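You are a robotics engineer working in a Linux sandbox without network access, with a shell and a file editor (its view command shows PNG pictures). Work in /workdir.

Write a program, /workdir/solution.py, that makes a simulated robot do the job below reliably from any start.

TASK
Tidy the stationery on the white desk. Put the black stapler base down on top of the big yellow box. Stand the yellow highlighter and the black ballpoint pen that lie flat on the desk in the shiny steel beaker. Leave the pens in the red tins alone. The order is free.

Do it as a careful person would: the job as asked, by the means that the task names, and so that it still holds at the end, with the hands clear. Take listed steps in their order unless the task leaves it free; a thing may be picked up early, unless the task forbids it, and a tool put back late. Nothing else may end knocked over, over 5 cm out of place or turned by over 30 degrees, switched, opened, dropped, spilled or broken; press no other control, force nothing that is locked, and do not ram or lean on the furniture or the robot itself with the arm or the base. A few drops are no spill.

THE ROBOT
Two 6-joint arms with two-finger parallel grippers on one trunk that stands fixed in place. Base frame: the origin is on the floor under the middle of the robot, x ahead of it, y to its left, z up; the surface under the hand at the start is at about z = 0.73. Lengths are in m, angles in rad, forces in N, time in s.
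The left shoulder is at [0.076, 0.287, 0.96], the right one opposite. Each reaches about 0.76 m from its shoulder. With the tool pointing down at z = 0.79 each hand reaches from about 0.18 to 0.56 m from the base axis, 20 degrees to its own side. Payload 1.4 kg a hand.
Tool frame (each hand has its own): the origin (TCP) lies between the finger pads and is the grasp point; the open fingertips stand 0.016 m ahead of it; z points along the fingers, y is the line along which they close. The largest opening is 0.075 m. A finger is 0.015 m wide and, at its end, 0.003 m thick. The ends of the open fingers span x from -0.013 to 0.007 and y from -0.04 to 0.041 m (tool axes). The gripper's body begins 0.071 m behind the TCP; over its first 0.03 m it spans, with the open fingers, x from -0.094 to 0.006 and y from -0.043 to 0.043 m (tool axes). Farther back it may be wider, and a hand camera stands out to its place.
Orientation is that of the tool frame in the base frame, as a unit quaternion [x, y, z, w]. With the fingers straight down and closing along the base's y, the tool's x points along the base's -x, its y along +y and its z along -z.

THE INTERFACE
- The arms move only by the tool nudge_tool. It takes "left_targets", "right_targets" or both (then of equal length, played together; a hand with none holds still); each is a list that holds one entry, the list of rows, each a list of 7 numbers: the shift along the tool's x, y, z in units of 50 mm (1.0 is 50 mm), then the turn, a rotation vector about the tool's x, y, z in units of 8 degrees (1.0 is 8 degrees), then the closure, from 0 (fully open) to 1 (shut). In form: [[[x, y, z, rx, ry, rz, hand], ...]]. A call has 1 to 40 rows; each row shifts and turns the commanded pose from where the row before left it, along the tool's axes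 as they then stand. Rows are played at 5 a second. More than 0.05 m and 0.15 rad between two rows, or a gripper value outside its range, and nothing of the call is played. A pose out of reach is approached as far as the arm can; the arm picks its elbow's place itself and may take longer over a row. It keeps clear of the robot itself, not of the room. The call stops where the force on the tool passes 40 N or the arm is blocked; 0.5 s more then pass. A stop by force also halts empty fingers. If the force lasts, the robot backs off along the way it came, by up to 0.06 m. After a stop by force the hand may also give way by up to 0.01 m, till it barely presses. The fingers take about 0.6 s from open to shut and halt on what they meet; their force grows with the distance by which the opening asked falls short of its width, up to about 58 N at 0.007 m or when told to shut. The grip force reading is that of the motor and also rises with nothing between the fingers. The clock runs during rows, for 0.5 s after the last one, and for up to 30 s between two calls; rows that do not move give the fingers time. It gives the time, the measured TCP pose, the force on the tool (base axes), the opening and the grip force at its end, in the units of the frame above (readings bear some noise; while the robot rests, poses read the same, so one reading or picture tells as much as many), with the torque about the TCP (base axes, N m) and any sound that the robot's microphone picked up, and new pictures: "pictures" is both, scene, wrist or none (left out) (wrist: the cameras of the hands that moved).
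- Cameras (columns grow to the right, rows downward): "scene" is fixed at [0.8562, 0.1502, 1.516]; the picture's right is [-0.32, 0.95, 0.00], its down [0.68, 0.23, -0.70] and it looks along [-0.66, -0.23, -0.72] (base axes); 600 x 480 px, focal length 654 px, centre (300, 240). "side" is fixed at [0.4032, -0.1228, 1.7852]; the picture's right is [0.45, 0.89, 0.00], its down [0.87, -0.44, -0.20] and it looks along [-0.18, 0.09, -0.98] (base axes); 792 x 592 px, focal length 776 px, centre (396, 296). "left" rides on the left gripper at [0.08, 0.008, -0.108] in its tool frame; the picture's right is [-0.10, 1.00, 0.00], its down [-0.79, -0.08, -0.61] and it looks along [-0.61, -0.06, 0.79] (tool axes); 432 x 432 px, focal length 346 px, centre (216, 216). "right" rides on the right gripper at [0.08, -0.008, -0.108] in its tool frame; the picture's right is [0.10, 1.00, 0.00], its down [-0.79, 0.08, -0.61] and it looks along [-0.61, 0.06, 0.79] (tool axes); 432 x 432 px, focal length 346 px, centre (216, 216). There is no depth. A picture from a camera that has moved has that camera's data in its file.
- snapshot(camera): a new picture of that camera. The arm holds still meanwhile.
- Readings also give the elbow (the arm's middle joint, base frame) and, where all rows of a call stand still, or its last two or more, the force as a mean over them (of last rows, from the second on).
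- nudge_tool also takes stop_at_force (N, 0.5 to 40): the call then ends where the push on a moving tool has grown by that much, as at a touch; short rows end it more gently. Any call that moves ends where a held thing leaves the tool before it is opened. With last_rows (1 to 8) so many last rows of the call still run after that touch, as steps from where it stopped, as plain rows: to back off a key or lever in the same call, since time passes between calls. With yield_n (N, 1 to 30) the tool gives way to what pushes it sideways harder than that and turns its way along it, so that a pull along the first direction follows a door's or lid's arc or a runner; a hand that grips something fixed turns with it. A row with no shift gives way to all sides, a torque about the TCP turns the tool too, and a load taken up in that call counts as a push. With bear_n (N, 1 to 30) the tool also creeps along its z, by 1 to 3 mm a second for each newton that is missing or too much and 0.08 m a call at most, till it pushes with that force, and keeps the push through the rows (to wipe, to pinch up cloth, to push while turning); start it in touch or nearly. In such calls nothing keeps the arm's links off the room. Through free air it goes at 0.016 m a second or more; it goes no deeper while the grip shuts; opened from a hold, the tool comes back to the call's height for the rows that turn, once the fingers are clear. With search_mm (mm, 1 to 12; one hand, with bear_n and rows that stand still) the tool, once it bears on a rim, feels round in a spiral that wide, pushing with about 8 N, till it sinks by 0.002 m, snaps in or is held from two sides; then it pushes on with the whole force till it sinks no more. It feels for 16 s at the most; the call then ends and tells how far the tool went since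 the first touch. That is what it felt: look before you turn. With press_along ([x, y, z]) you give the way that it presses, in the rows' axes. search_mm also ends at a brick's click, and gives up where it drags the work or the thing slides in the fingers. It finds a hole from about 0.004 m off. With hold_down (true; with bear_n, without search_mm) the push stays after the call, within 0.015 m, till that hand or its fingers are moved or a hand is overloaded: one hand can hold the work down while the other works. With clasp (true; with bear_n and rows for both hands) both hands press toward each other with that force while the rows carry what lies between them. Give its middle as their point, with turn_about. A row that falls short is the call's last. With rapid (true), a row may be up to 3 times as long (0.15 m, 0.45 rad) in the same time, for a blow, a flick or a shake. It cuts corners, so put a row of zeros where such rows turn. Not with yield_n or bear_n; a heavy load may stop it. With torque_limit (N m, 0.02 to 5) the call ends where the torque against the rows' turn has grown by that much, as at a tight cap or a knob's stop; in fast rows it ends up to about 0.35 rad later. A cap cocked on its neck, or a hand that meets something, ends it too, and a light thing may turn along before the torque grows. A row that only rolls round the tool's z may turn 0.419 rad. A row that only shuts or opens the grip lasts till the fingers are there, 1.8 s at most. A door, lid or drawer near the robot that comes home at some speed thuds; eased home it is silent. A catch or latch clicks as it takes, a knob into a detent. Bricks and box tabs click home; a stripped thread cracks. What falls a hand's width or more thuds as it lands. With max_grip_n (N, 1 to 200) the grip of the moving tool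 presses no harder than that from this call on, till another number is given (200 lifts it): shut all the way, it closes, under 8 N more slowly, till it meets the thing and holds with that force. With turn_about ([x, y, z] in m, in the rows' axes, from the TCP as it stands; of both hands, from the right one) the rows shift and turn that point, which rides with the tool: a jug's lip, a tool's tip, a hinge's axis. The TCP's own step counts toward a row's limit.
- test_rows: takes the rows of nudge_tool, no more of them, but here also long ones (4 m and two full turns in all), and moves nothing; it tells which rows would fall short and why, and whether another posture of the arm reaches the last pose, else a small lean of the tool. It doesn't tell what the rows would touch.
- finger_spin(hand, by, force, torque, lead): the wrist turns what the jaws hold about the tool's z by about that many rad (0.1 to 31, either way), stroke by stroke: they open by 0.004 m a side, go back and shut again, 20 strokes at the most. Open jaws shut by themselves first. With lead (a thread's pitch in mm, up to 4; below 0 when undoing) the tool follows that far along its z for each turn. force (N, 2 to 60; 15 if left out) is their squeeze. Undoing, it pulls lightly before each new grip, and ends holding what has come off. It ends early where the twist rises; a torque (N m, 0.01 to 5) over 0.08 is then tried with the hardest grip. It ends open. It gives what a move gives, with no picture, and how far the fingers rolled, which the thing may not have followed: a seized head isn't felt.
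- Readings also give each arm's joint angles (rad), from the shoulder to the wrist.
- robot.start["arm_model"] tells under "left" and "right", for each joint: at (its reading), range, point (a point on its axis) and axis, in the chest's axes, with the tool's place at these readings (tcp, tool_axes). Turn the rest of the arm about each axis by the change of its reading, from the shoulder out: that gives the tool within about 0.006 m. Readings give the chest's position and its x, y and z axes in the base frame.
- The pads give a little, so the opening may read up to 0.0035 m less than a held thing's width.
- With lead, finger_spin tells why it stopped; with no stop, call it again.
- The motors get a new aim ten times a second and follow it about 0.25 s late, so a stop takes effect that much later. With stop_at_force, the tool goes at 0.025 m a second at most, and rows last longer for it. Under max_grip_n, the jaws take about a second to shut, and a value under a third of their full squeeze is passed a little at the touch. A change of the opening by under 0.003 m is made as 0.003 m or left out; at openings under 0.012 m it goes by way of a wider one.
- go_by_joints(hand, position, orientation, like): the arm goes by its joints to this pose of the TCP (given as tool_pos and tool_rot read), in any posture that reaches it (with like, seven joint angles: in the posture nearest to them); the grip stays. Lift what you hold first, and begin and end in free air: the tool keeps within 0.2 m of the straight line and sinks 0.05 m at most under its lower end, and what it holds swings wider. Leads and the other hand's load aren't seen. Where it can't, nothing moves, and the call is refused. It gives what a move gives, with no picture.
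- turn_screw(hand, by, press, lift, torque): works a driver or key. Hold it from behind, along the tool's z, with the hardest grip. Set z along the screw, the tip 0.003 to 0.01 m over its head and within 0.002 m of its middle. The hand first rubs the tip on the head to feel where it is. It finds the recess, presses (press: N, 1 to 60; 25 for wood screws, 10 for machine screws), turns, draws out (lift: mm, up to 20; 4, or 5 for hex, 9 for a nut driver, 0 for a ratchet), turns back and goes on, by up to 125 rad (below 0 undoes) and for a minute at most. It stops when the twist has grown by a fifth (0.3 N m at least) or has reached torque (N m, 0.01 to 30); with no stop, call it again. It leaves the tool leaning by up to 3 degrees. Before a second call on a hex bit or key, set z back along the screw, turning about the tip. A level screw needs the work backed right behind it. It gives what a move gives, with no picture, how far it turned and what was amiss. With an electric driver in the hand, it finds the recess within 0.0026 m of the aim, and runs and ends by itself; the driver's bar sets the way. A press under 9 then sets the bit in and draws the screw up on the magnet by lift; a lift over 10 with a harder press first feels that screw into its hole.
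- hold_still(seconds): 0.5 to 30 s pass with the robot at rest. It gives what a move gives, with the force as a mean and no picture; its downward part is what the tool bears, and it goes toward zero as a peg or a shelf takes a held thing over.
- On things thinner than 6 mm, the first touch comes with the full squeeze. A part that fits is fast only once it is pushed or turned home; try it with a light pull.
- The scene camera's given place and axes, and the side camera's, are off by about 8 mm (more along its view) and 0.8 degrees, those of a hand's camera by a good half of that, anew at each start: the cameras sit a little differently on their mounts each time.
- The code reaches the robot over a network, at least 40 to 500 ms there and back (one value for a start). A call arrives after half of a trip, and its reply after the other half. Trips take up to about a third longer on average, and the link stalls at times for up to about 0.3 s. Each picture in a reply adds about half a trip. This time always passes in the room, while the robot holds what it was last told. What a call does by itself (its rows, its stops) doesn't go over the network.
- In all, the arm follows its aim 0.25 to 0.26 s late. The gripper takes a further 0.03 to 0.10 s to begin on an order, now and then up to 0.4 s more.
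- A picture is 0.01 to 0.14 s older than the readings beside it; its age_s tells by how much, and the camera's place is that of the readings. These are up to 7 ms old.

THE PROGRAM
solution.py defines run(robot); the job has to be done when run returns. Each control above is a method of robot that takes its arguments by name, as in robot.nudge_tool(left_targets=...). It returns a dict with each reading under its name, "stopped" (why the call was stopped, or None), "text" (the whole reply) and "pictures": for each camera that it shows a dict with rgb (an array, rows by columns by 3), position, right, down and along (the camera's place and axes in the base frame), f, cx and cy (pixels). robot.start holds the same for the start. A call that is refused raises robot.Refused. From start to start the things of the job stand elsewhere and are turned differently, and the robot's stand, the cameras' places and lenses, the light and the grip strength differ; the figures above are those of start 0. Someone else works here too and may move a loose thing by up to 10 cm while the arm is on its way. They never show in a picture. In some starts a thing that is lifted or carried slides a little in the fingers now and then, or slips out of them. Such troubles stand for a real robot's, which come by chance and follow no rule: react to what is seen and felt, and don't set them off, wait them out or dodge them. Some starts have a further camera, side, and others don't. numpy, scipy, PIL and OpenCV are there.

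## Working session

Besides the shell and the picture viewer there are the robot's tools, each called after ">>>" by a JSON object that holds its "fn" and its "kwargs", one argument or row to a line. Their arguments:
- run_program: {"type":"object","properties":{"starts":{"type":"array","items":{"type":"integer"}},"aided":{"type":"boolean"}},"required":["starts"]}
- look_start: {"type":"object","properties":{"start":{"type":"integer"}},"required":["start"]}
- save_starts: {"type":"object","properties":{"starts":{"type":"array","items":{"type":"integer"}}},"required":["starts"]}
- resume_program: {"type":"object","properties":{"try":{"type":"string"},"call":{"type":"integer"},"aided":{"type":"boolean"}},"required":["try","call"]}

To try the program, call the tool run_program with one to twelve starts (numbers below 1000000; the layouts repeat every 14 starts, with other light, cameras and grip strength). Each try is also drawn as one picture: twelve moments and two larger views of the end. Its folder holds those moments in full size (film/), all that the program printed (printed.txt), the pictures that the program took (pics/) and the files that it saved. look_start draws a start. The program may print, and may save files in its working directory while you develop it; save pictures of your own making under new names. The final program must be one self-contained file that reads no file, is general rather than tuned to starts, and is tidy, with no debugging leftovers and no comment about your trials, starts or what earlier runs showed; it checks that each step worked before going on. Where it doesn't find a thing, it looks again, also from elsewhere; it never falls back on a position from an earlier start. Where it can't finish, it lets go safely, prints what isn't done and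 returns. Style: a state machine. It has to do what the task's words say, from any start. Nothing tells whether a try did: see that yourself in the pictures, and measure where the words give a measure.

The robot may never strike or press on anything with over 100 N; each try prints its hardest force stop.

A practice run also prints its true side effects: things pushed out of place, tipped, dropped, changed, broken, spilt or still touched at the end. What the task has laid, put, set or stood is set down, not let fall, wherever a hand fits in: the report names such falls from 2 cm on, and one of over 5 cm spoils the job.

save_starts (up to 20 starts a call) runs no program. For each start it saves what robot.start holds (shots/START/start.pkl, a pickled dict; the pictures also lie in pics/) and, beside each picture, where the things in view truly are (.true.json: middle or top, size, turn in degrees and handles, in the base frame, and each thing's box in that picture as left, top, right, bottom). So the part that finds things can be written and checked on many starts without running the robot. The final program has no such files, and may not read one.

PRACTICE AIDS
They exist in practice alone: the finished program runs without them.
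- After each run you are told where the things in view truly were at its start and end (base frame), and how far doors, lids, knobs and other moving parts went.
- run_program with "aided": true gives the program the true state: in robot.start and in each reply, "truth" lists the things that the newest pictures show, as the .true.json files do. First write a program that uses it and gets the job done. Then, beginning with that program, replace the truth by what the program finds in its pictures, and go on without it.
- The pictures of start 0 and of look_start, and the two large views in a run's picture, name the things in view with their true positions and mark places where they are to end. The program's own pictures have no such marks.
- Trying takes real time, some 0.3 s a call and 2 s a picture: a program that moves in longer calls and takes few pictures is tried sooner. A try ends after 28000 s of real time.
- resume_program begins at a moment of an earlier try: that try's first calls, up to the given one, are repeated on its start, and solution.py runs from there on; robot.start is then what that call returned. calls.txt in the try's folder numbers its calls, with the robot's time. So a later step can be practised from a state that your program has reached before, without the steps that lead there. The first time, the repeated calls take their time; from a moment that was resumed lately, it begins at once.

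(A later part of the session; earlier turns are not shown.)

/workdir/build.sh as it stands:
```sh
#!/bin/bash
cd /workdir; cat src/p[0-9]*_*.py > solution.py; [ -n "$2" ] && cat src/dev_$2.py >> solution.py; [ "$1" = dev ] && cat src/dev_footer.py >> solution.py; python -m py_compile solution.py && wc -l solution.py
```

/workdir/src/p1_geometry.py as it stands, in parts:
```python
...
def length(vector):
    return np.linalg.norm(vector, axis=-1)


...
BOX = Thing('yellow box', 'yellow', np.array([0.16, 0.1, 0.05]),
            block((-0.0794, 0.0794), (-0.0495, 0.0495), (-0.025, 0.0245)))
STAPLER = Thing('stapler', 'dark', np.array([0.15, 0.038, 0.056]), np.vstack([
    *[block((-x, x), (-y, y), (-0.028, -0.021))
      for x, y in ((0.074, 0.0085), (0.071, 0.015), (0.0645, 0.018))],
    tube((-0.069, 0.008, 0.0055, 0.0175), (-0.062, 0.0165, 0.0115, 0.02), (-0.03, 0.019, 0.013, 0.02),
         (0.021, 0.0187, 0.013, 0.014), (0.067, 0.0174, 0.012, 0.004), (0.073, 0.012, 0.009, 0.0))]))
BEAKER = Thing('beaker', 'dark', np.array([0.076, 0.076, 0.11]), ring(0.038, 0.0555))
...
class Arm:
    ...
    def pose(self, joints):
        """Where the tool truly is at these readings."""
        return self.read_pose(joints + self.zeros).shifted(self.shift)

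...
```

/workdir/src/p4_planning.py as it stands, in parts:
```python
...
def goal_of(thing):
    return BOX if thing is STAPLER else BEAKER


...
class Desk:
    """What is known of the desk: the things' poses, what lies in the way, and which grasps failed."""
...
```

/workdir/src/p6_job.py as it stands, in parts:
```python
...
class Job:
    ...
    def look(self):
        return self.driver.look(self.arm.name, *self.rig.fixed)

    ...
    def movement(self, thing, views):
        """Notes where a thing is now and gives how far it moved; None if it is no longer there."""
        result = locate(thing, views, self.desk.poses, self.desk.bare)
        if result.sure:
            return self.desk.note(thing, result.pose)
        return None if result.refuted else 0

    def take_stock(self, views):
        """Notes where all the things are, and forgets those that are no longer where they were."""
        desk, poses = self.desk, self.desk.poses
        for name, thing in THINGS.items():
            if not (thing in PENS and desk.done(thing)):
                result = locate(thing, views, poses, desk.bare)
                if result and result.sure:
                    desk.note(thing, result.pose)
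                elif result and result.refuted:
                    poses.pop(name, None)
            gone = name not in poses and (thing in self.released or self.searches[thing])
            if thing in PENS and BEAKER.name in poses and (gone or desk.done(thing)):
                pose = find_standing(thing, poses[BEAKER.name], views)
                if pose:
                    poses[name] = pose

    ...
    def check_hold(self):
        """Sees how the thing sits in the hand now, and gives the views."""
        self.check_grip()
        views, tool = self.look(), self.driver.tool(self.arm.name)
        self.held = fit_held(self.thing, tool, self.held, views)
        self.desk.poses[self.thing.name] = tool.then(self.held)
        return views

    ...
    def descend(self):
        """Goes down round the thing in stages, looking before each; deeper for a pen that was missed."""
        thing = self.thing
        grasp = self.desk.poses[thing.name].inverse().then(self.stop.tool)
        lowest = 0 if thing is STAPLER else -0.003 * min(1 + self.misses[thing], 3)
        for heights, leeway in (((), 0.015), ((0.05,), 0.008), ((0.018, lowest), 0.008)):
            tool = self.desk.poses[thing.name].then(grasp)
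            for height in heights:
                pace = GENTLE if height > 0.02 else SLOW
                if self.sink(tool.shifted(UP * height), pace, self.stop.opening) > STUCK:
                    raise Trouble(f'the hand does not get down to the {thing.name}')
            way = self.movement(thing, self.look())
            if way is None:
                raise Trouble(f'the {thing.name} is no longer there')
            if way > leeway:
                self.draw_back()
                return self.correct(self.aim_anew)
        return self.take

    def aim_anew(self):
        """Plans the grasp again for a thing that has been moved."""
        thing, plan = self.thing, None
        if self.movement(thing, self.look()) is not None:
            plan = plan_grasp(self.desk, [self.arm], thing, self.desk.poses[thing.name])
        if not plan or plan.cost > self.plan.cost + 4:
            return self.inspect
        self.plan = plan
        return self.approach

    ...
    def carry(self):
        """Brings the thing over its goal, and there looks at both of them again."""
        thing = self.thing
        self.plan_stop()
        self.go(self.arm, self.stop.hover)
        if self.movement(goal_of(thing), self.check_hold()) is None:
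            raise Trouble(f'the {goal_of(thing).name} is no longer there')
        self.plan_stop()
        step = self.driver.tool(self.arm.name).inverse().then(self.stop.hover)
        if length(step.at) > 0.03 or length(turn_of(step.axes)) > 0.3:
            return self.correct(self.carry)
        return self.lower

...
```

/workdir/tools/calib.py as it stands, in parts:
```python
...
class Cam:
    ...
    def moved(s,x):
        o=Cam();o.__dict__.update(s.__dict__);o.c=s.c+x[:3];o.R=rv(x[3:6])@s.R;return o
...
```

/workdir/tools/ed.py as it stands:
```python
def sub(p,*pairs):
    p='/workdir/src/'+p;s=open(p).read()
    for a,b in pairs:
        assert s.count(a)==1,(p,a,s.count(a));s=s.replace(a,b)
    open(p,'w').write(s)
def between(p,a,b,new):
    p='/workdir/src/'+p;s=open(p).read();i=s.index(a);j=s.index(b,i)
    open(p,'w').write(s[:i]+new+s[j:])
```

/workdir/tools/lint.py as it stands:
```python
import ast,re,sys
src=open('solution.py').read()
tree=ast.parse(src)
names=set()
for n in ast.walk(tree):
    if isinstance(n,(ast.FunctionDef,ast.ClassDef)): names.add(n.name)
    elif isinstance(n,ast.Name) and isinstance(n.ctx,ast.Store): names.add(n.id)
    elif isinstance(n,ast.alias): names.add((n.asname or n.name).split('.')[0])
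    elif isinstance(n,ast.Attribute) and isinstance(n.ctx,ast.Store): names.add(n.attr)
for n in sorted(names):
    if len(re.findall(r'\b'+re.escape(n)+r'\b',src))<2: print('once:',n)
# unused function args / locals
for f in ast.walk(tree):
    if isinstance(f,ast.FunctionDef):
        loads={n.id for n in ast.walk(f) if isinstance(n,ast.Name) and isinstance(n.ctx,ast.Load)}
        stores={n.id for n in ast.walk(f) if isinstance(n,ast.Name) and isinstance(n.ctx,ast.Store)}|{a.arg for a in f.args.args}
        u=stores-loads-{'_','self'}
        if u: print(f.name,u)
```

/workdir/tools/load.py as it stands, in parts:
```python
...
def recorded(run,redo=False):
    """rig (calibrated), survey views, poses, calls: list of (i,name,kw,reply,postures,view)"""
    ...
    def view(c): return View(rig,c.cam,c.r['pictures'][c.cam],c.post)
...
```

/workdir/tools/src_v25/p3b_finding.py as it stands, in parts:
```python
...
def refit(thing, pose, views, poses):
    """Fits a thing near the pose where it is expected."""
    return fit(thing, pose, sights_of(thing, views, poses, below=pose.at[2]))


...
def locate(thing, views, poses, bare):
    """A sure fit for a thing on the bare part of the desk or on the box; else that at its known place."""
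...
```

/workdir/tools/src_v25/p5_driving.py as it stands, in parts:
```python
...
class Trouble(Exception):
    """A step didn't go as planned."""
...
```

View /workdir/view/pm.png

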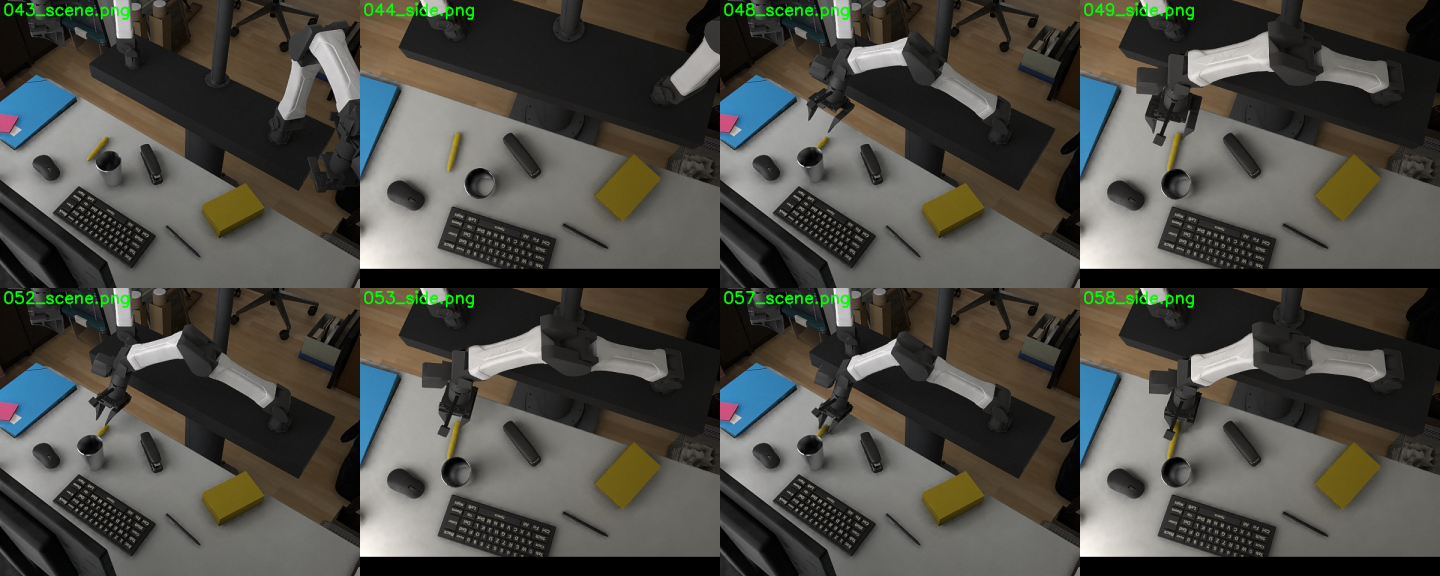

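```bash
cd /workdir; cat src/p3b_finding.py; cat src/p2_vision.py
```

```text
# ---------------------------------------------------------------------------- finding again

def disc(radius, height, step):
    return np.vstack([ring(r, height, max(1, round(2 * np.pi * r / step)))
                      for r in np.arange(0, radius + 1e-6, step)])


MOUTH, FLOOR = disc(0.033, BEAKER_RIM, 0.003), disc(0.021, BEAKER_FLOOR, 0.007)


def over(box):
    """The cells of the grid that lie over the box."""
    return np.all(abs((GRID - box.at[:2]) @ box.axes[:2, :2]) < BOX.size[:2] / 2, -1)


def on_side(pose, side):
    """The stapler rolled over onto one of its sides."""
    return Pose(pose.at - UP * (STAPLER.size[2] - STAPLER.size[1]) / 2, pose.axes @ about_x(side * np.pi / 2))


def fallen(thing, pose):
    """Whether the stapler lies on its side."""
    return thing is STAPLER and pose.axes[2, 2] < 0.65


def refit(thing, pose, views, poses):
    """Fits a thing near the pose where it is expected."""
    return fit(thing, pose, sights_of(thing, views, poses, below=pose.at[2]))


def fit_tumbled(pose, sights):
    """The best fit for the stapler near a level pose, if it leans on something or has rolled over."""
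    def move(start, step):
        return Pose(start.at + step[:3], about(step[3:]) @ start.axes)

    tumbles = []
    for side in (1, -1):
        tumbles += [Pose(UP * 0.03, about_y(side * 0.45)), Pose(UP * 0.01, about_x(side * 0.7))]
        tumbles += [on_side(Pose(np.array([0, aside, 0]), np.eye(3)), side) for aside in (-0.02, 0, 0.02)]
    level = STAPLER.lying(*pose.at[:2], heading(pose.axes[:, 0]))
    guesses = [level.slid([0, 0, turn]).then(tumble) for turn, tumble in product((0, np.pi), tumbles)]
    for keep in (6, 3, 1):
        fits = [fit(STAPLER, guess, sights, move, [0.02] * 3 + [0.3] * 3) for guess in guesses]
        fits.sort(key=lambda result: -result.evidence)
        guesses = [result.pose for result in fits[:keep]]
    return fits[0]


def locate(thing, views, poses, bare):
    """A sure fit for a thing on the bare part of the desk or on the box; else that at its known place."""
    known = refit(thing, poses[thing.name], views, poses) if thing.name in poses else None
    results = [known] if known else []
    floors = [(DESK, bare)]
    if thing in (STAPLER, BALLPOINT) and BOX.name in poses:
        floors.append((BOX_TOP, over(poses[BOX.name])))
    for floor, where in floors:
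        sights = sights_of(thing, views, poses, below=floor)
        for _, _, pose in agreeing(thing, sights, floor, where)[:2]:
            guesses = [pose, on_side(pose, 1), on_side(pose, -1)] if thing is STAPLER else [pose]
            fits = [fit_either_way(thing, guess, sights) for guess in guesses]
            results += [one for one in fits if where[cell_of(one.pose.outer(thing.points))].mean() > 0.6]
    if thing is STAPLER and len(views) > 5 and not any(result.sure for result in results):
        sights = sights_of(thing, views, poses, below=BOX_TOP)
        for _, _, pose in agreeing(thing, sights, DESK + 0.025, bare, least=0.6)[:2]:
            results.append(fit_tumbled(pose, sights))
    best = max(results, key=lambda result: result.evidence, default=None)
    return best if best and best.sure else known


def lit_top(view, tops):
    """For each of these places, how well the view shows the highlighter's lit end there."""
    face = view.camera.project(tops[:, None] + np.vstack([ring(0.0015, 0, 6), ring(0.006, 0, 6)]))
    shine = np.mean((sample(view.tones[HIGHLIGHTER.tone], face) * sample(view.clear, face)).clip(0) ** 2, 1)
    return shine / max(shine.max(), 60 ** 2)


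def dark_end(view, beaker, tops, ways):
    """For each of these tops and directions, how well the view shows a dark end beyond the rim."""
    eye, project = view.camera.frame.at, view.camera.project
    shaft = tops[:, None] - ways[:, None] * np.linspace(0.003, 0.03, 10)[:, None]
    across = np.cross(ways, (tops - eye) / length(tops - eye)[:, None])
    broadside = length(across)[:, None] + 1e-6
    middle, *sides = (sample(view.grey, project(shaft + (aside * across / broadside)[:, None]))
                      for aside in (0, 0.008, -0.008))
    beyond = sample(view.grey, project(tops + ways * 0.006 / broadside))
    crossing = shaft + (eye - shaft) * (BEAKER_RIM - shaft[..., 2:]) / (eye[2] - shaft[..., 2:])
    seen = (length(crossing[..., :2] - beaker.at[:2]) > 0.04) * sample(view.clear, project(shaft))
    stripe = np.mean(seen * broadside * ramp(middle / (np.minimum(*sides) + 1), 0.75, 0.5), 1)
    return 1.5 * stripe * ramp(middle[:, 2] / (beyond + 1), 0.8, 0.6)


def find_standing(pen, beaker, views):
    """The pose of a pen that the views show standing in the beaker, or None."""
    mouths, feet = (np.array(points) for points in zip(*product(MOUTH, FLOOR)))
    ways = (mouths - feet) / length(mouths - feet)[:, None]
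    propped = length(mouths[:, :2]) > 0.034 - pen.size[1] * 0.7
    oddness = length(feet[:, :2] - mouths[:, :2] * np.where(propped, -0.2, 1)[:, None])
    tops = beaker.at * [1, 1, 0] + feet + ways * pen.size[0]
    scores = np.array([lit_top(view, tops) if pen is HIGHLIGHTER else dark_end(view, beaker, tops, ways)
                       for view in views])
    best = np.argmax(scores.mean(0) - 4 * oddness * (pen is HIGHLIGHTER))
    if scores[:, best].max() < 0.5:
        return None
    way = ways[best]
    return Pose(tops[best] - way * pen.size[0] / 2, about_z(heading(way)) @ about_y(-np.arcsin(way[2])))


def pinched(held):
    """A thing's pose in the tool frame once the closing fingers have lined it up between them."""
    across = held.axes[:, 1 + abs(held.axes[1, 1:]).argmax()]
    return Pose(held.at * [1, 0, 1], about(np.cross(across, [0, np.sign(across[1]), 0])) @ held.axes)


def fit_held(thing, tool, held, views):
    """Where a held thing sits in the tool frame, now that it may have slid between the fingers.

    The first view is the hand's own and has to agree; in the others the whole hand may be a little off.
    """
    def slide(pose, step):
        moved = Pose(np.array([step[0], 0, step[1]]), about_y(step[2]))
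        return tool.then(moved).then(tool.inverse()).then(pose)

    def settle(start, shift, turn):
        return fit(thing, slide(tool.then(held), start), sights, slide, [shift, shift, turn] + [0.0015] * 3,
                   lambda view, step: step[3:] * (view is not views[0]))

    def credible(other):
        new, old = (rate(thing, result.pose, sights[:1]).evidence for result in (other, same))
        gripped = np.all(abs(other.pose.inner(tool.at)) < thing.size / 2 + [0.005, 0.01, 0.02])
        return other.sure and gripped and new > old - 0.03

    sights = [(view, view.clear) for view in views]
    same = settle((0, 0, 0), 0.004, 0.05)
    depths = (0.003, 0.022) if thing is STAPLER else (0.003,)
    starts = product((-0.015, 0, 0.015), depths, np.linspace(-1.2, 1.2, 17))
    best = max(filter(credible, (settle(start, 0.01, 0.1) for start in starts)),
               key=lambda result: result.evidence, default=same)
    if best.evidence > same.evidence + 0.12 + 4 * length(best.pose.at - same.pose.at):
        return tool.inverse().then(best.pose)
    return tool.inverse().then(same.pose) if same.sure else held


# ---------------------------------------------------------------------------- seeing

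FIXED_SPREAD = np.r_[[0.008] * 3, [0.6 * DEGREE] * 3]
CELL = 0.002
GRID = np.stack(np.meshgrid(np.arange(0.08, 0.84, CELL), np.arange(-0.6, 0.64, CELL),
                            indexing='ij'), -1)
WITHIN_REACH = (abs(GRID[..., 0] - 0.46) < 0.26) & (abs(GRID[..., 1] - 0.02) < 0.5)


def ramp(values, zero, one):
    return np.clip((values - zero) / (one - zero), 0, 1)


def sample(image, pixels):
    xs, ys = np.moveaxis(pixels.astype(np.float32), -1, 0)
    return cv2.remap(image, xs, ys, cv2.INTER_LINEAR).reshape(xs.shape)


def cell_of(points):
    cells = np.round((points[..., :2] - GRID[0, 0]) / CELL).astype(int)
    return tuple(np.moveaxis(np.clip(cells, 0, np.array(GRID.shape[:2]) - 1), -1, 0))


class Camera(NamedTuple):
    frame: Pose
    focal: float
    middle: np.ndarray

    def depth(self, points):
        return self.frame.inner(points)[..., 2]

    def project(self, points):
        local = self.frame.inner(points)
        return local[..., :2] / np.maximum(local[..., 2:], 0.01) * self.focal + self.middle


class Rig:
    """The calibration of both arms and of the fixed cameras."""

    def __init__(self, start):
        self.arms = {name: Arm(name, start) for name in ('left', 'right')}
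        self.fixed = {name: np.zeros(6) for name in start['pictures'] if name not in self.arms}

    def faults(self, name):
        return self.arms[name].faults if name in self.arms else self.fixed[name]

    def spread(self, name):
        return ARM_SPREAD if name in self.arms else FIXED_SPREAD

    def calibrate(self, name, faults):
        if name in self.arms:
            self.arms[name].calibrate(faults)
        else:
            self.fixed[name] = faults


class View:
    """A picture, with the arms' postures and openings at the time."""

    def __init__(self, rig, name, picture, postures):
        self.rig, self.name, self.postures = rig, name, postures
        axes = np.array([picture[key] for key in ('right', 'down', 'along')]).T
        self.given = Pose(np.array(picture['position']), Rotation.from_matrix(axes).as_matrix())
        if name in rig.arms:
            self.given = rig.arms[name].read_pose(postures[name][0]).inverse().then(self.given)
        self.lens = picture['f'], np.array([picture['cx'], picture['cy']]) - 0.5
        rgb = cv2.GaussianBlur(np.asarray(picture['rgb'], np.float32), (0, 0), 0.6)
        red, green, blue = cv2.split(rgb)
        self.grey = (red + green + blue) / 3
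        self.tones = {'yellow': (red + green) / 2 - blue, 'dark': -self.grey}
        self.yellow = ramp((np.minimum(red, green) - blue) / (np.maximum(red, green) + 15), 0.25, 0.4)
        self.coloured = ramp(np.ptp(rgb, axis=2) / (rgb.max(2) + 15), 0.22, 0.32)
        self.refresh()

    def mounted(self):
        """The calibrated camera in its tool's frame or, if it is fixed, in the base frame."""
        faults = self.rig.faults(self.name)[-6:]
        return Camera(Pose(self.given.at + faults[:3], about(faults[3:]) @ self.given.axes), *self.lens)

    def aimed(self):
        camera = self.mounted()
        if self.name not in self.rig.arms:
            return camera
        tool = self.rig.arms[self.name].pose(self.postures[self.name][0])
        return camera._replace(frame=tool.then(camera.frame))

    def refresh(self):
        """Brings the camera and the mask of what the robot hides up to the calibration."""
        self.camera = self.aimed()
        self.clear = np.ones(self.grey.shape, np.float32)
        for name, (joints, opening) in self.postures.items():
            tool, capsules = self.rig.arms[name].body(joints)
            for part in (*fingers(opening), PALM):
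                self.cover(self.clear, tool.outer(part), 0.003 if name == self.name else 0.01)
            if name != self.name:
                for one, other, radius in capsules:
                    self.cover(self.clear, np.array([one, other]), radius + 0.005)
        pixels = self.camera.project(np.dstack([GRID[::4, ::4], np.full(GRID[::4, ::4].shape[:2], DESK)]))
        bright = sample(cv2.blur(self.grey, (5, 5)) * self.clear, pixels)
        bright = cv2.erode(cv2.dilate(bright, np.ones((15, 15))), np.ones((9, 9)))
        self.desk_grey = cv2.resize(bright, GRID.shape[1::-1]) + 10

    def cover(self, mask, points, margin):
        """Clears the mask over the hull of these points, widened by the margin."""
        points = points[self.camera.depth(points) > 0.02]
        if len(points):
            rim = ring(margin, 0, 8) @ self.camera.frame.axes.T
            pixels = self.camera.project((points[:, None] + rim).reshape(-1, 3))
            cv2.fillConvexPoly(mask, cv2.convexHull(np.round(pixels).astype(np.int32)), 0)

    def without(self, bodies):
        """The mask of what neither the robot nor these bodies (sets of points) hide."""
        mask = self.clear.copy()
        for points in bodies:
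            self.cover(mask, points, 0.003)
        return mask

    def plan(self, height, mask):
        """The picture laid on a level plane: maps of seen, dark, yellow and other than desk."""
        pixels = self.camera.project(np.dstack([GRID, np.full(GRID.shape[:2], height)]))
        seen = (sample(mask, pixels) > 0.99).astype(np.float32)
        coloured = sample(self.coloured, pixels)
        dark = ramp(sample(self.grey, pixels) / self.desk_grey, 0.7, 0.5) * (1 - coloured) * seen
        return {'seen': seen, 'dark': dark, 'yellow': sample(self.yellow, pixels),
                'other': np.maximum(dark, coloured)}


def bulk(thing, pose):
    """The points of all that a thing hides."""
    foot = ring(0.028, -0.055) if thing is BEAKER else thing.points[:0]
    return pose.outer(np.vstack([thing.points, foot]))


def stencil(thing):
    """Groups of level points: those that show the thing, and those that show what is round it."""
    if thing is BEAKER:
        return ([half[:, :2] for half in np.split(ring(0.033, 0, 32), 2)],
                [half[:, :2] for half in np.split(ring(0.042, 0, 32), 2)])
    long, wide = thing.size[:2] / 2
    across = np.linspace(-1, 1, 3) * max(wide - 0.007, 0.001)
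    along = np.linspace(-1, 1, 18) * (long - 0.007)
    inside = [block(part, across, [0])[:, :2] for part in np.split(along, 3)]
    beside, beyond = wide + (0.02 if thing is STAPLER else 0.01), long + 0.015
    around = [block(along, [beside], [0]), block(along, [-beside], [0]),
              block([-beyond, beyond], [-beside, 0, beside], [0])]
    return inside, [group[:, :2] for group in around]


def spot(thing, view, mask, floor=DESK, where=WITHIN_REACH):
    """The likeliest poses of a thing in one picture, each with a score of up to 1."""
    heights = {BEAKER.name: [0.11], BOX.name: [0.005, 0.045], STAPLER.name: [0.003, 0.04]}.get(
        thing.name, [thing.size[2] / 2])
    plans = [view.plan(floor + height, mask) for height in heights]
    maps = {key: np.min([plan[key] for plan in plans], 0) for key in plans[0]}
    if thing is STAPLER:
        maps['dark'] = cv2.morphologyEx(maps['dark'], cv2.MORPH_CLOSE, np.ones((7, 7)))
    own = 'other' if thing is BEAKER else thing.tone
    foreign = 'other' if thing is BALLPOINT and floor == DESK else own
    seen = maps['seen']
    match, apart = seen * (2 * maps[own] - 1), seen * (1 - 2 * maps[foreign])
    cells = np.flatnonzero(where & WITHIN_REACH & (seen > 0 if thing is BEAKER else match > 0))
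    if not len(cells):
        return []
    inside, around = stencil(thing)
    yaws = np.arange(0, np.pi, 5 * DEGREE) if thing is not BEAKER else np.arange(4) * np.pi / 4
    scores = []
    for yaw in yaws:
        parts = []
        for evidence, groups in ((match, inside), (apart, around)):
            for group in groups:
                steps = np.round(group @ about_z(yaw)[:2, :2].T / CELL).astype(int) @ [GRID.shape[1], 1]
                parts.append(evidence.ravel()[steps[:, None] + cells].mean(0))
        scores.append(0.7 * np.mean(parts, 0) + 0.3 * np.min(parts, 0))
    best, yaw = np.max(scores, 0), yaws[np.argmax(scores, 0)]
    places = GRID.reshape(-1, 2)[cells]
    found = []
    while len(found) < 3 and best.max() > 0.15:
        k = best.argmax()
        found.append((best[k], thing.lying(*places[k], yaw[k], floor)))
        best[length(places - places[k]) < 0.04] = -1
    return found


class Outline(NamedTuple):
    """Points of a thing's outline, and for each the line in the picture on which it was seen."""
    points: np.ndarray
    normals: np.ndarray
    offsets: np.ndarray
    in_sight: float
    found: float

    def errors(self, camera, pose):
        return np.sum(camera.project(pose.outer(self.points)) * self.normals, 1) - self.offsets


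def trace(thing, pose, view, mask, reach, count=72):
    """Looks for the thing's edge across its expected outline, up to `reach` to either side."""
    camera = view.camera
    if camera.depth(pose.outer(thing.points)).min() < 0.03:
        return Outline(np.zeros((0, 3)), np.zeros((0, 2)), np.zeros(0), 0, 0)
    corners = camera.project(pose.outer(thing.points))
    hull = cv2.convexHull(corners.astype(np.float32), returnPoints=False)[:, 0]
    ahead = np.roll(hull, -1)
    sides = corners[ahead] - corners[hull]
    normals = sides[:, ::-1] * [1, -1] / length(sides)[:, None]
    bends = np.arccos(np.clip(np.sum(np.roll(normals, 1, 0) * np.roll(normals, -1, 0), 1), -1, 1))
    shares = length(sides) / length(sides).sum() + 0.02 * bends
    marks = np.interp((np.arange(count) + 0.5) / count, np.r_[0, shares.cumsum()] / shares.sum(),
                      np.arange(len(hull) + 1))
    side, part = marks.astype(int), marks[:, None] % 1
    points = thing.points[hull[side]] * (1 - part) + thing.points[ahead[side]] * part
    normals, pixels = normals[side], camera.project(pose.outer(points))

    span = max(2, int(reach * camera.focal / camera.depth(pose.at)))
    steps = np.arange(-span - 2, span + 3)
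    probes = pixels[:, None] + normals[:, None] * steps[:, None]
    tone, grey, clear = (sample(image, probes) for image in (view.tones[thing.tone], view.grey, mask))
    fall = tone[:, :-2] - tone[:, 2:]
    clear = (clear[:, :-2] > 0.99) & (clear[:, 2:] > 0.99)
    strong = clear & (fall > 0.14 * (grey[:, 2:] + 20))
    peaks = strong[:, 1:-1] & (fall[:, 1:-1] >= fall[:, :-2]) & (fall[:, 1:-1] > fall[:, 2:])
    merit = peaks * fall[:, 1:-1] * np.exp(-(steps[2:-2] / span) ** 2)
    rows = np.flatnonzero(merit.max(1) > 0)
    k = merit[rows].argmax(1) + 1
    before, peak, after = (fall[rows, k + step] for step in (-1, 0, 1))
    edge = steps[k + 1] + 0.5 * (before - after) / (before + after - 2 * peak)
    return Outline(points[rows], normals[rows], np.sum(pixels[rows] * normals[rows], 1) + edge,
                   clear[:, span + 1].mean(), np.sum(abs(edge) < 0.6 * span + 0.5) / count)


class Fit(NamedTuple):
    pose: Pose
    in_sight: float
    found: float

    @property
    def quality(self):
        return self.found / (self.in_sight + 0.05)

    @property
    def evidence(self):
        return self.found - 0.5 * self.in_sight

    @property
    def sure(self):
        return self.quality > np.interp(self.in_sight, (2, 4), (0.68, 0.56)) and self.in_sight > 0.35

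    @property
    def refuted(self):
        return self.quality < 0.5 and self.in_sight > 0.6


def rate(thing, pose, sights):
    """How well the pictures show a thing at this pose; `sights` pairs views with masks."""
    outlines = [trace(thing, pose, view, mask, 0.003) for view, mask in sights]
    return Fit(pose, sum(line.in_sight for line in outlines), sum(line.found for line in outlines))


def fit(thing, pose, sights, move=Pose.slid, spread=(0.02, 0.02, 0.3), drift=lambda view, step: 0):
    """Moves a thing till its outline fits the pictures; in each it may seem shifted by `drift`."""
    def errors(trial):
        moved = move(pose, trial)
        return np.concatenate([line.errors(view.camera, moved.shifted(drift(view, trial)))
                               for view, line in outlines])

    step = np.zeros(len(spread))
    for reach in (0.01, 0.006, 0.003):
        outlines = [(view, trace(thing, move(pose, step).shifted(drift(view, step)), view, mask, reach))
                    for view, mask in sights]
        step = solve(errors, step, np.array(spread), reach * 250, rounds=3)
    pose = move(pose, step)
    parts = [rate(thing, pose.shifted(drift(view, step)), [(view, mask)]) for view, mask in sights]
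    return Fit(pose, sum(part.in_sight for part in parts), sum(part.found for part in parts))


def fit_either_way(thing, pose, sights):
    """Like fit, also trying the thing turned end for end."""
    turns = (0,) if thing is BOX or thing is BEAKER else (0, np.pi)
    return max((fit(thing, pose.slid([0, 0, turn]), sights) for turn in turns),
               key=lambda result: result.found)
```

```bash
cd /workdir; cat > tools/t_others.py <<'E'
import os;os.environ['OMP_NUM_THREADS']=os.environ['OPENBLAS_NUM_THREADS']='1'
exec(open('/workdir/tools/load.py').read())
import re
def one(run):
    out=[]
    try: st,rig,P,C,view,k=recorded(run)
    except Exception as e: return out
    if len(P)<5: return out
    d=Desk(dict(P),[view(c) for c in C[:k+1] if c.cam]);spans=[];thing=None;cur=None;taken=set()
    for l in open(f'/workdir/runs/{run}/dev.txt'):
        m=re.match(r'\s+choose (highlighter|ballpoint pen|stapler)',l)
        if m: thing=m.group(1)
        m=re.match(r'(\w+) (\d+)$',l)
        if m:
            if cur: spans.append((*cur,int(m.group(2))));cur=None
            if m.group(1)=='descend' and thing: cur=(thing,set(taken),int(m.group(2)))
            if m.group(1)=='take': taken.add(thing)
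    for thing,taken,a,b in spans:
        for c in C[a:b]:
            if c.cam in rig.arms:
                cs=[c]+[e for e in C[c.i+1:c.i+3] if e.cam in rig.fixed and (e.cam!='side' or NOSIDE==0)]
                V=[view(e) for e in cs];Q={n:p for n,p in P.items() if n not in taken}
                for th in (BEAKER,BOX,STAPLER):
                    if th.name==thing or th.name not in Q: continue
                    t0=time.process_time();kn=refit(th,Q[th.name],V,Q);r=locate(th,V,Q,d.bare)
                    out.append((run,c.i,thing,th.name,round(float(length(r.pose.at-Q[th.name].at)),3),bool(r.sure),bool(kn.refuted),round(kn.in_sight,2),round(kn.quality,2),round(r.in_sight,2),round(r.quality,2),round(time.process_time()-t0,2)))
    return out
NOSIDE=int(sys.argv[2])
from multiprocessing import Pool
runs=[f.split('/')[-2] for g in sys.argv[1].split(',') for f in sorted(glob.glob(f'/workdir/runs/{g}*/rec.pkl'))]
R=sum(Pool(2).map(one,runs,1),[])
print(len(runs),len(R),'sure',np.mean([r[5] for r in R]),'shift pct',np.percentile([r[4] for r in R if r[5]],[50,90,99]),'time',np.mean([r[-1] for r in R]))
B=[r for r in R if (r[5] and r[4]>0.012) or r[6]];print(len(B))
for r in B[:40]: print(r)
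E
for d in runs/*/; do [ -f $d/rec.pkl ] && echo -n "$(basename $d|cut -c1-3) "; done | tr ' ' '\n' | uniq -c | tr '\n' ';'; time python tools/t_others.py 030,026,023,020,018,017,012,011 1
```

```text
      1 007;      7 008;      6 009;     12 010;      8 011;      6 012;      4 014;      4 015;      7 016;      4 017;      4 018;      1 020;      4 023;      1 026;      5 030;33 397 sure 0.871536523929471 shift pct [0.001 0.002 0.018] time 0.11209068010075567
5
('023_start100', 118, 'ballpoint pen', 'yellow box', 0.018, True, False, np.float64(0.38), np.float64(0.88), np.float64(0.38), np.float64(0.88), 0.08)
('023_start100', 122, 'ballpoint pen', 'yellow box', 0.018, True, False, np.float64(0.39), np.float64(0.89), np.float64(0.39), np.float64(0.89), 0.08)
('023_start100', 156, 'stapler', 'yellow box', 0.019, True, False, np.float64(1.0), np.float64(0.94), np.float64(1.0), np.float64(0.94), 0.1)
('023_start100', 160, 'stapler', 'yellow box', 0.019, True, False, np.float64(1.0), np.float64(0.93), np.float64(1.0), np.float64(0.94), 0.11)
('023_start100', 165, 'stapler', 'yellow box', 0.019, True, False, np.float64(1.0), np.float64(0.94), np.float64(1.0), np.float64(0.94), 0.1)
real	1m35.354s
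user	3m2.042s
sys	0m3.267s
```

```bash
cd /workdir; cat > /tmp/e1.py <<'E'
exec(open('tools/ed.py').read())
sub('p6_job.py',('''    def take_stock(self, views):''','''    def follow(self, thing, views):
        """Like movement, for a thing that has to be there."""
        way = self.movement(thing, views)
        if way is None:
            raise Trouble(f'the {thing.name} is no longer there')
        return way

    def neighbours_moved(self, views):
        """Notes where the other tall things are now, and gives whether one of them has moved."""
        ways = [self.follow(other, views) for other in (BEAKER, BOX, STAPLER)
                if other is not self.thing and other.name in self.desk.poses]
        return max(ways, default=0) > 0.015

    def take_stock(self, views):'''),
('''            way = self.movement(thing, self.look())
            if way is None:
                raise Trouble(f'the {thing.name} is no longer there')
            if way > leeway:
''','''            views = self.look()
            if self.neighbours_moved(views) or self.follow(thing, views) > leeway:
'''),
('''        if self.movement(goal_of(thing), self.check_hold()) is None:
            raise Trouble(f'the {goal_of(thing).name} is no longer there')
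''','''        self.follow(goal_of(thing), self.check_hold())
'''),
('"""Plans the grasp again for a thing that has been moved."""','"""Plans the grasp again now that something has been moved."""'))
E
python /tmp/e1.py; ./build.sh dev; time python tools/t_others.py 030,026,023,020,018,010,009 0; grep -B12 -A16 'no longer' runs/030_*/dev.txt | cut -c15-120
```

```text
1718 solution.py
33 397 sure 0.9697732997481109 shift pct [0.    0.001 0.018] time 0.19151133501259446
5
('023_start100', 118, 'ballpoint pen', 'yellow box', 0.018, True, False, np.float64(0.38), np.float64(0.88), np.float64(0.38), np.float64(0.88), 0.12)
('023_start100', 122, 'ballpoint pen', 'yellow box', 0.018, True, False, np.float64(0.43), np.float64(0.84), np.float64(0.43), np.float64(0.84), 0.11)
('023_start100', 156, 'stapler', 'yellow box', 0.019, True, False, np.float64(2.0), np.float64(0.51), np.float64(2.0), np.float64(0.97), 0.17)
('023_start100', 160, 'stapler', 'yellow box', 0.019, True, True, np.float64(2.0), np.float64(0.49), np.float64(2.0), np.float64(0.97), 0.16)
('023_start100', 165, 'stapler', 'yellow box', 0.019, True, False, np.float64(2.0), np.float64(0.51), np.float64(2.0), np.float64(0.97), 0.17)
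115/dev.txt-  locate stapler [0.379 0.134 0.758] up 1.00 2.79 0.90
115/dev.txt-  locate beaker [ 0.495 -0.047  0.785] up 1.00 3.00 0.90
115/dev.txt-  locate highlighter None
115/dev.txt-  find_standing highlighter [ 0.496 -0.04   0.789]
115/dev.txt-  locate ballpoint pen [0.605 0.251 0.735] up 1.00 3.00 0.94
115/dev.txt-choose 73
115/dev.txt-  choose ballpoint pen left 2.6 open 0.034 None
115/dev.txt-approach 73
115/dev.txt-descend 74
115/dev.txt-  locate ballpoint pen [0.606 0.251 0.735] up 1.00 1.24 0.96
115/dev.txt-  sink [5. 1. 3.] 3
115/dev.txt-  locate ballpoint pen [0.606 0.251 0.735] up 1.00 1.17 0.00
115/dev.txt:Trouble: the ballpoint pen is no longer there.
115/dev.txt-recover 81
115/dev.txt-inspect 84
115/dev.txt-  locate yellow box [0.378 0.312 0.755] up 1.00 2.00 0.97
115/dev.txt-  locate stapler [0.379 0.133 0.758] up 1.00 2.00 0.94
115/dev.txt-  locate beaker [ 0.494 -0.047  0.785] up 1.00 1.76 0.85
115/dev.txt-  find_standing highlighter [ 0.493 -0.038  0.79 ]
115/dev.txt-  locate ballpoint pen [0.552 0.306 0.735] up 1.00 2.00 0.98
115/dev.txt-choose 87
115/dev.txt-  choose ballpoint pen left 3.1 open 0.034 None
115/dev.txt-approach 87
115/dev.txt-descend 88
115/dev.txt-  locate ballpoint pen [0.552 0.306 0.735] up 1.00 1.07 0.96
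115/dev.txt-  sink [5. 1. 4.] 4
115/dev.txt-  locate ballpoint pen [0.553 0.306 0.735] up 1.00 0.99 0.95
115/dev.txt-  sink [-1. -0.  1.] 1
115/dev.txt-  sink [-2. -1. -3.] -3
real	1m5.663s
user	2m3.949s
sys	0m2.182s
```

```bash
cd /workdir; ./build.sh; python tools/lint.py; awk 'length>110' solution.py; cp -r src tools/src_v31; cp solution.py tools/solution_v31.py
```

```text
1660 solution.py
once: run
```

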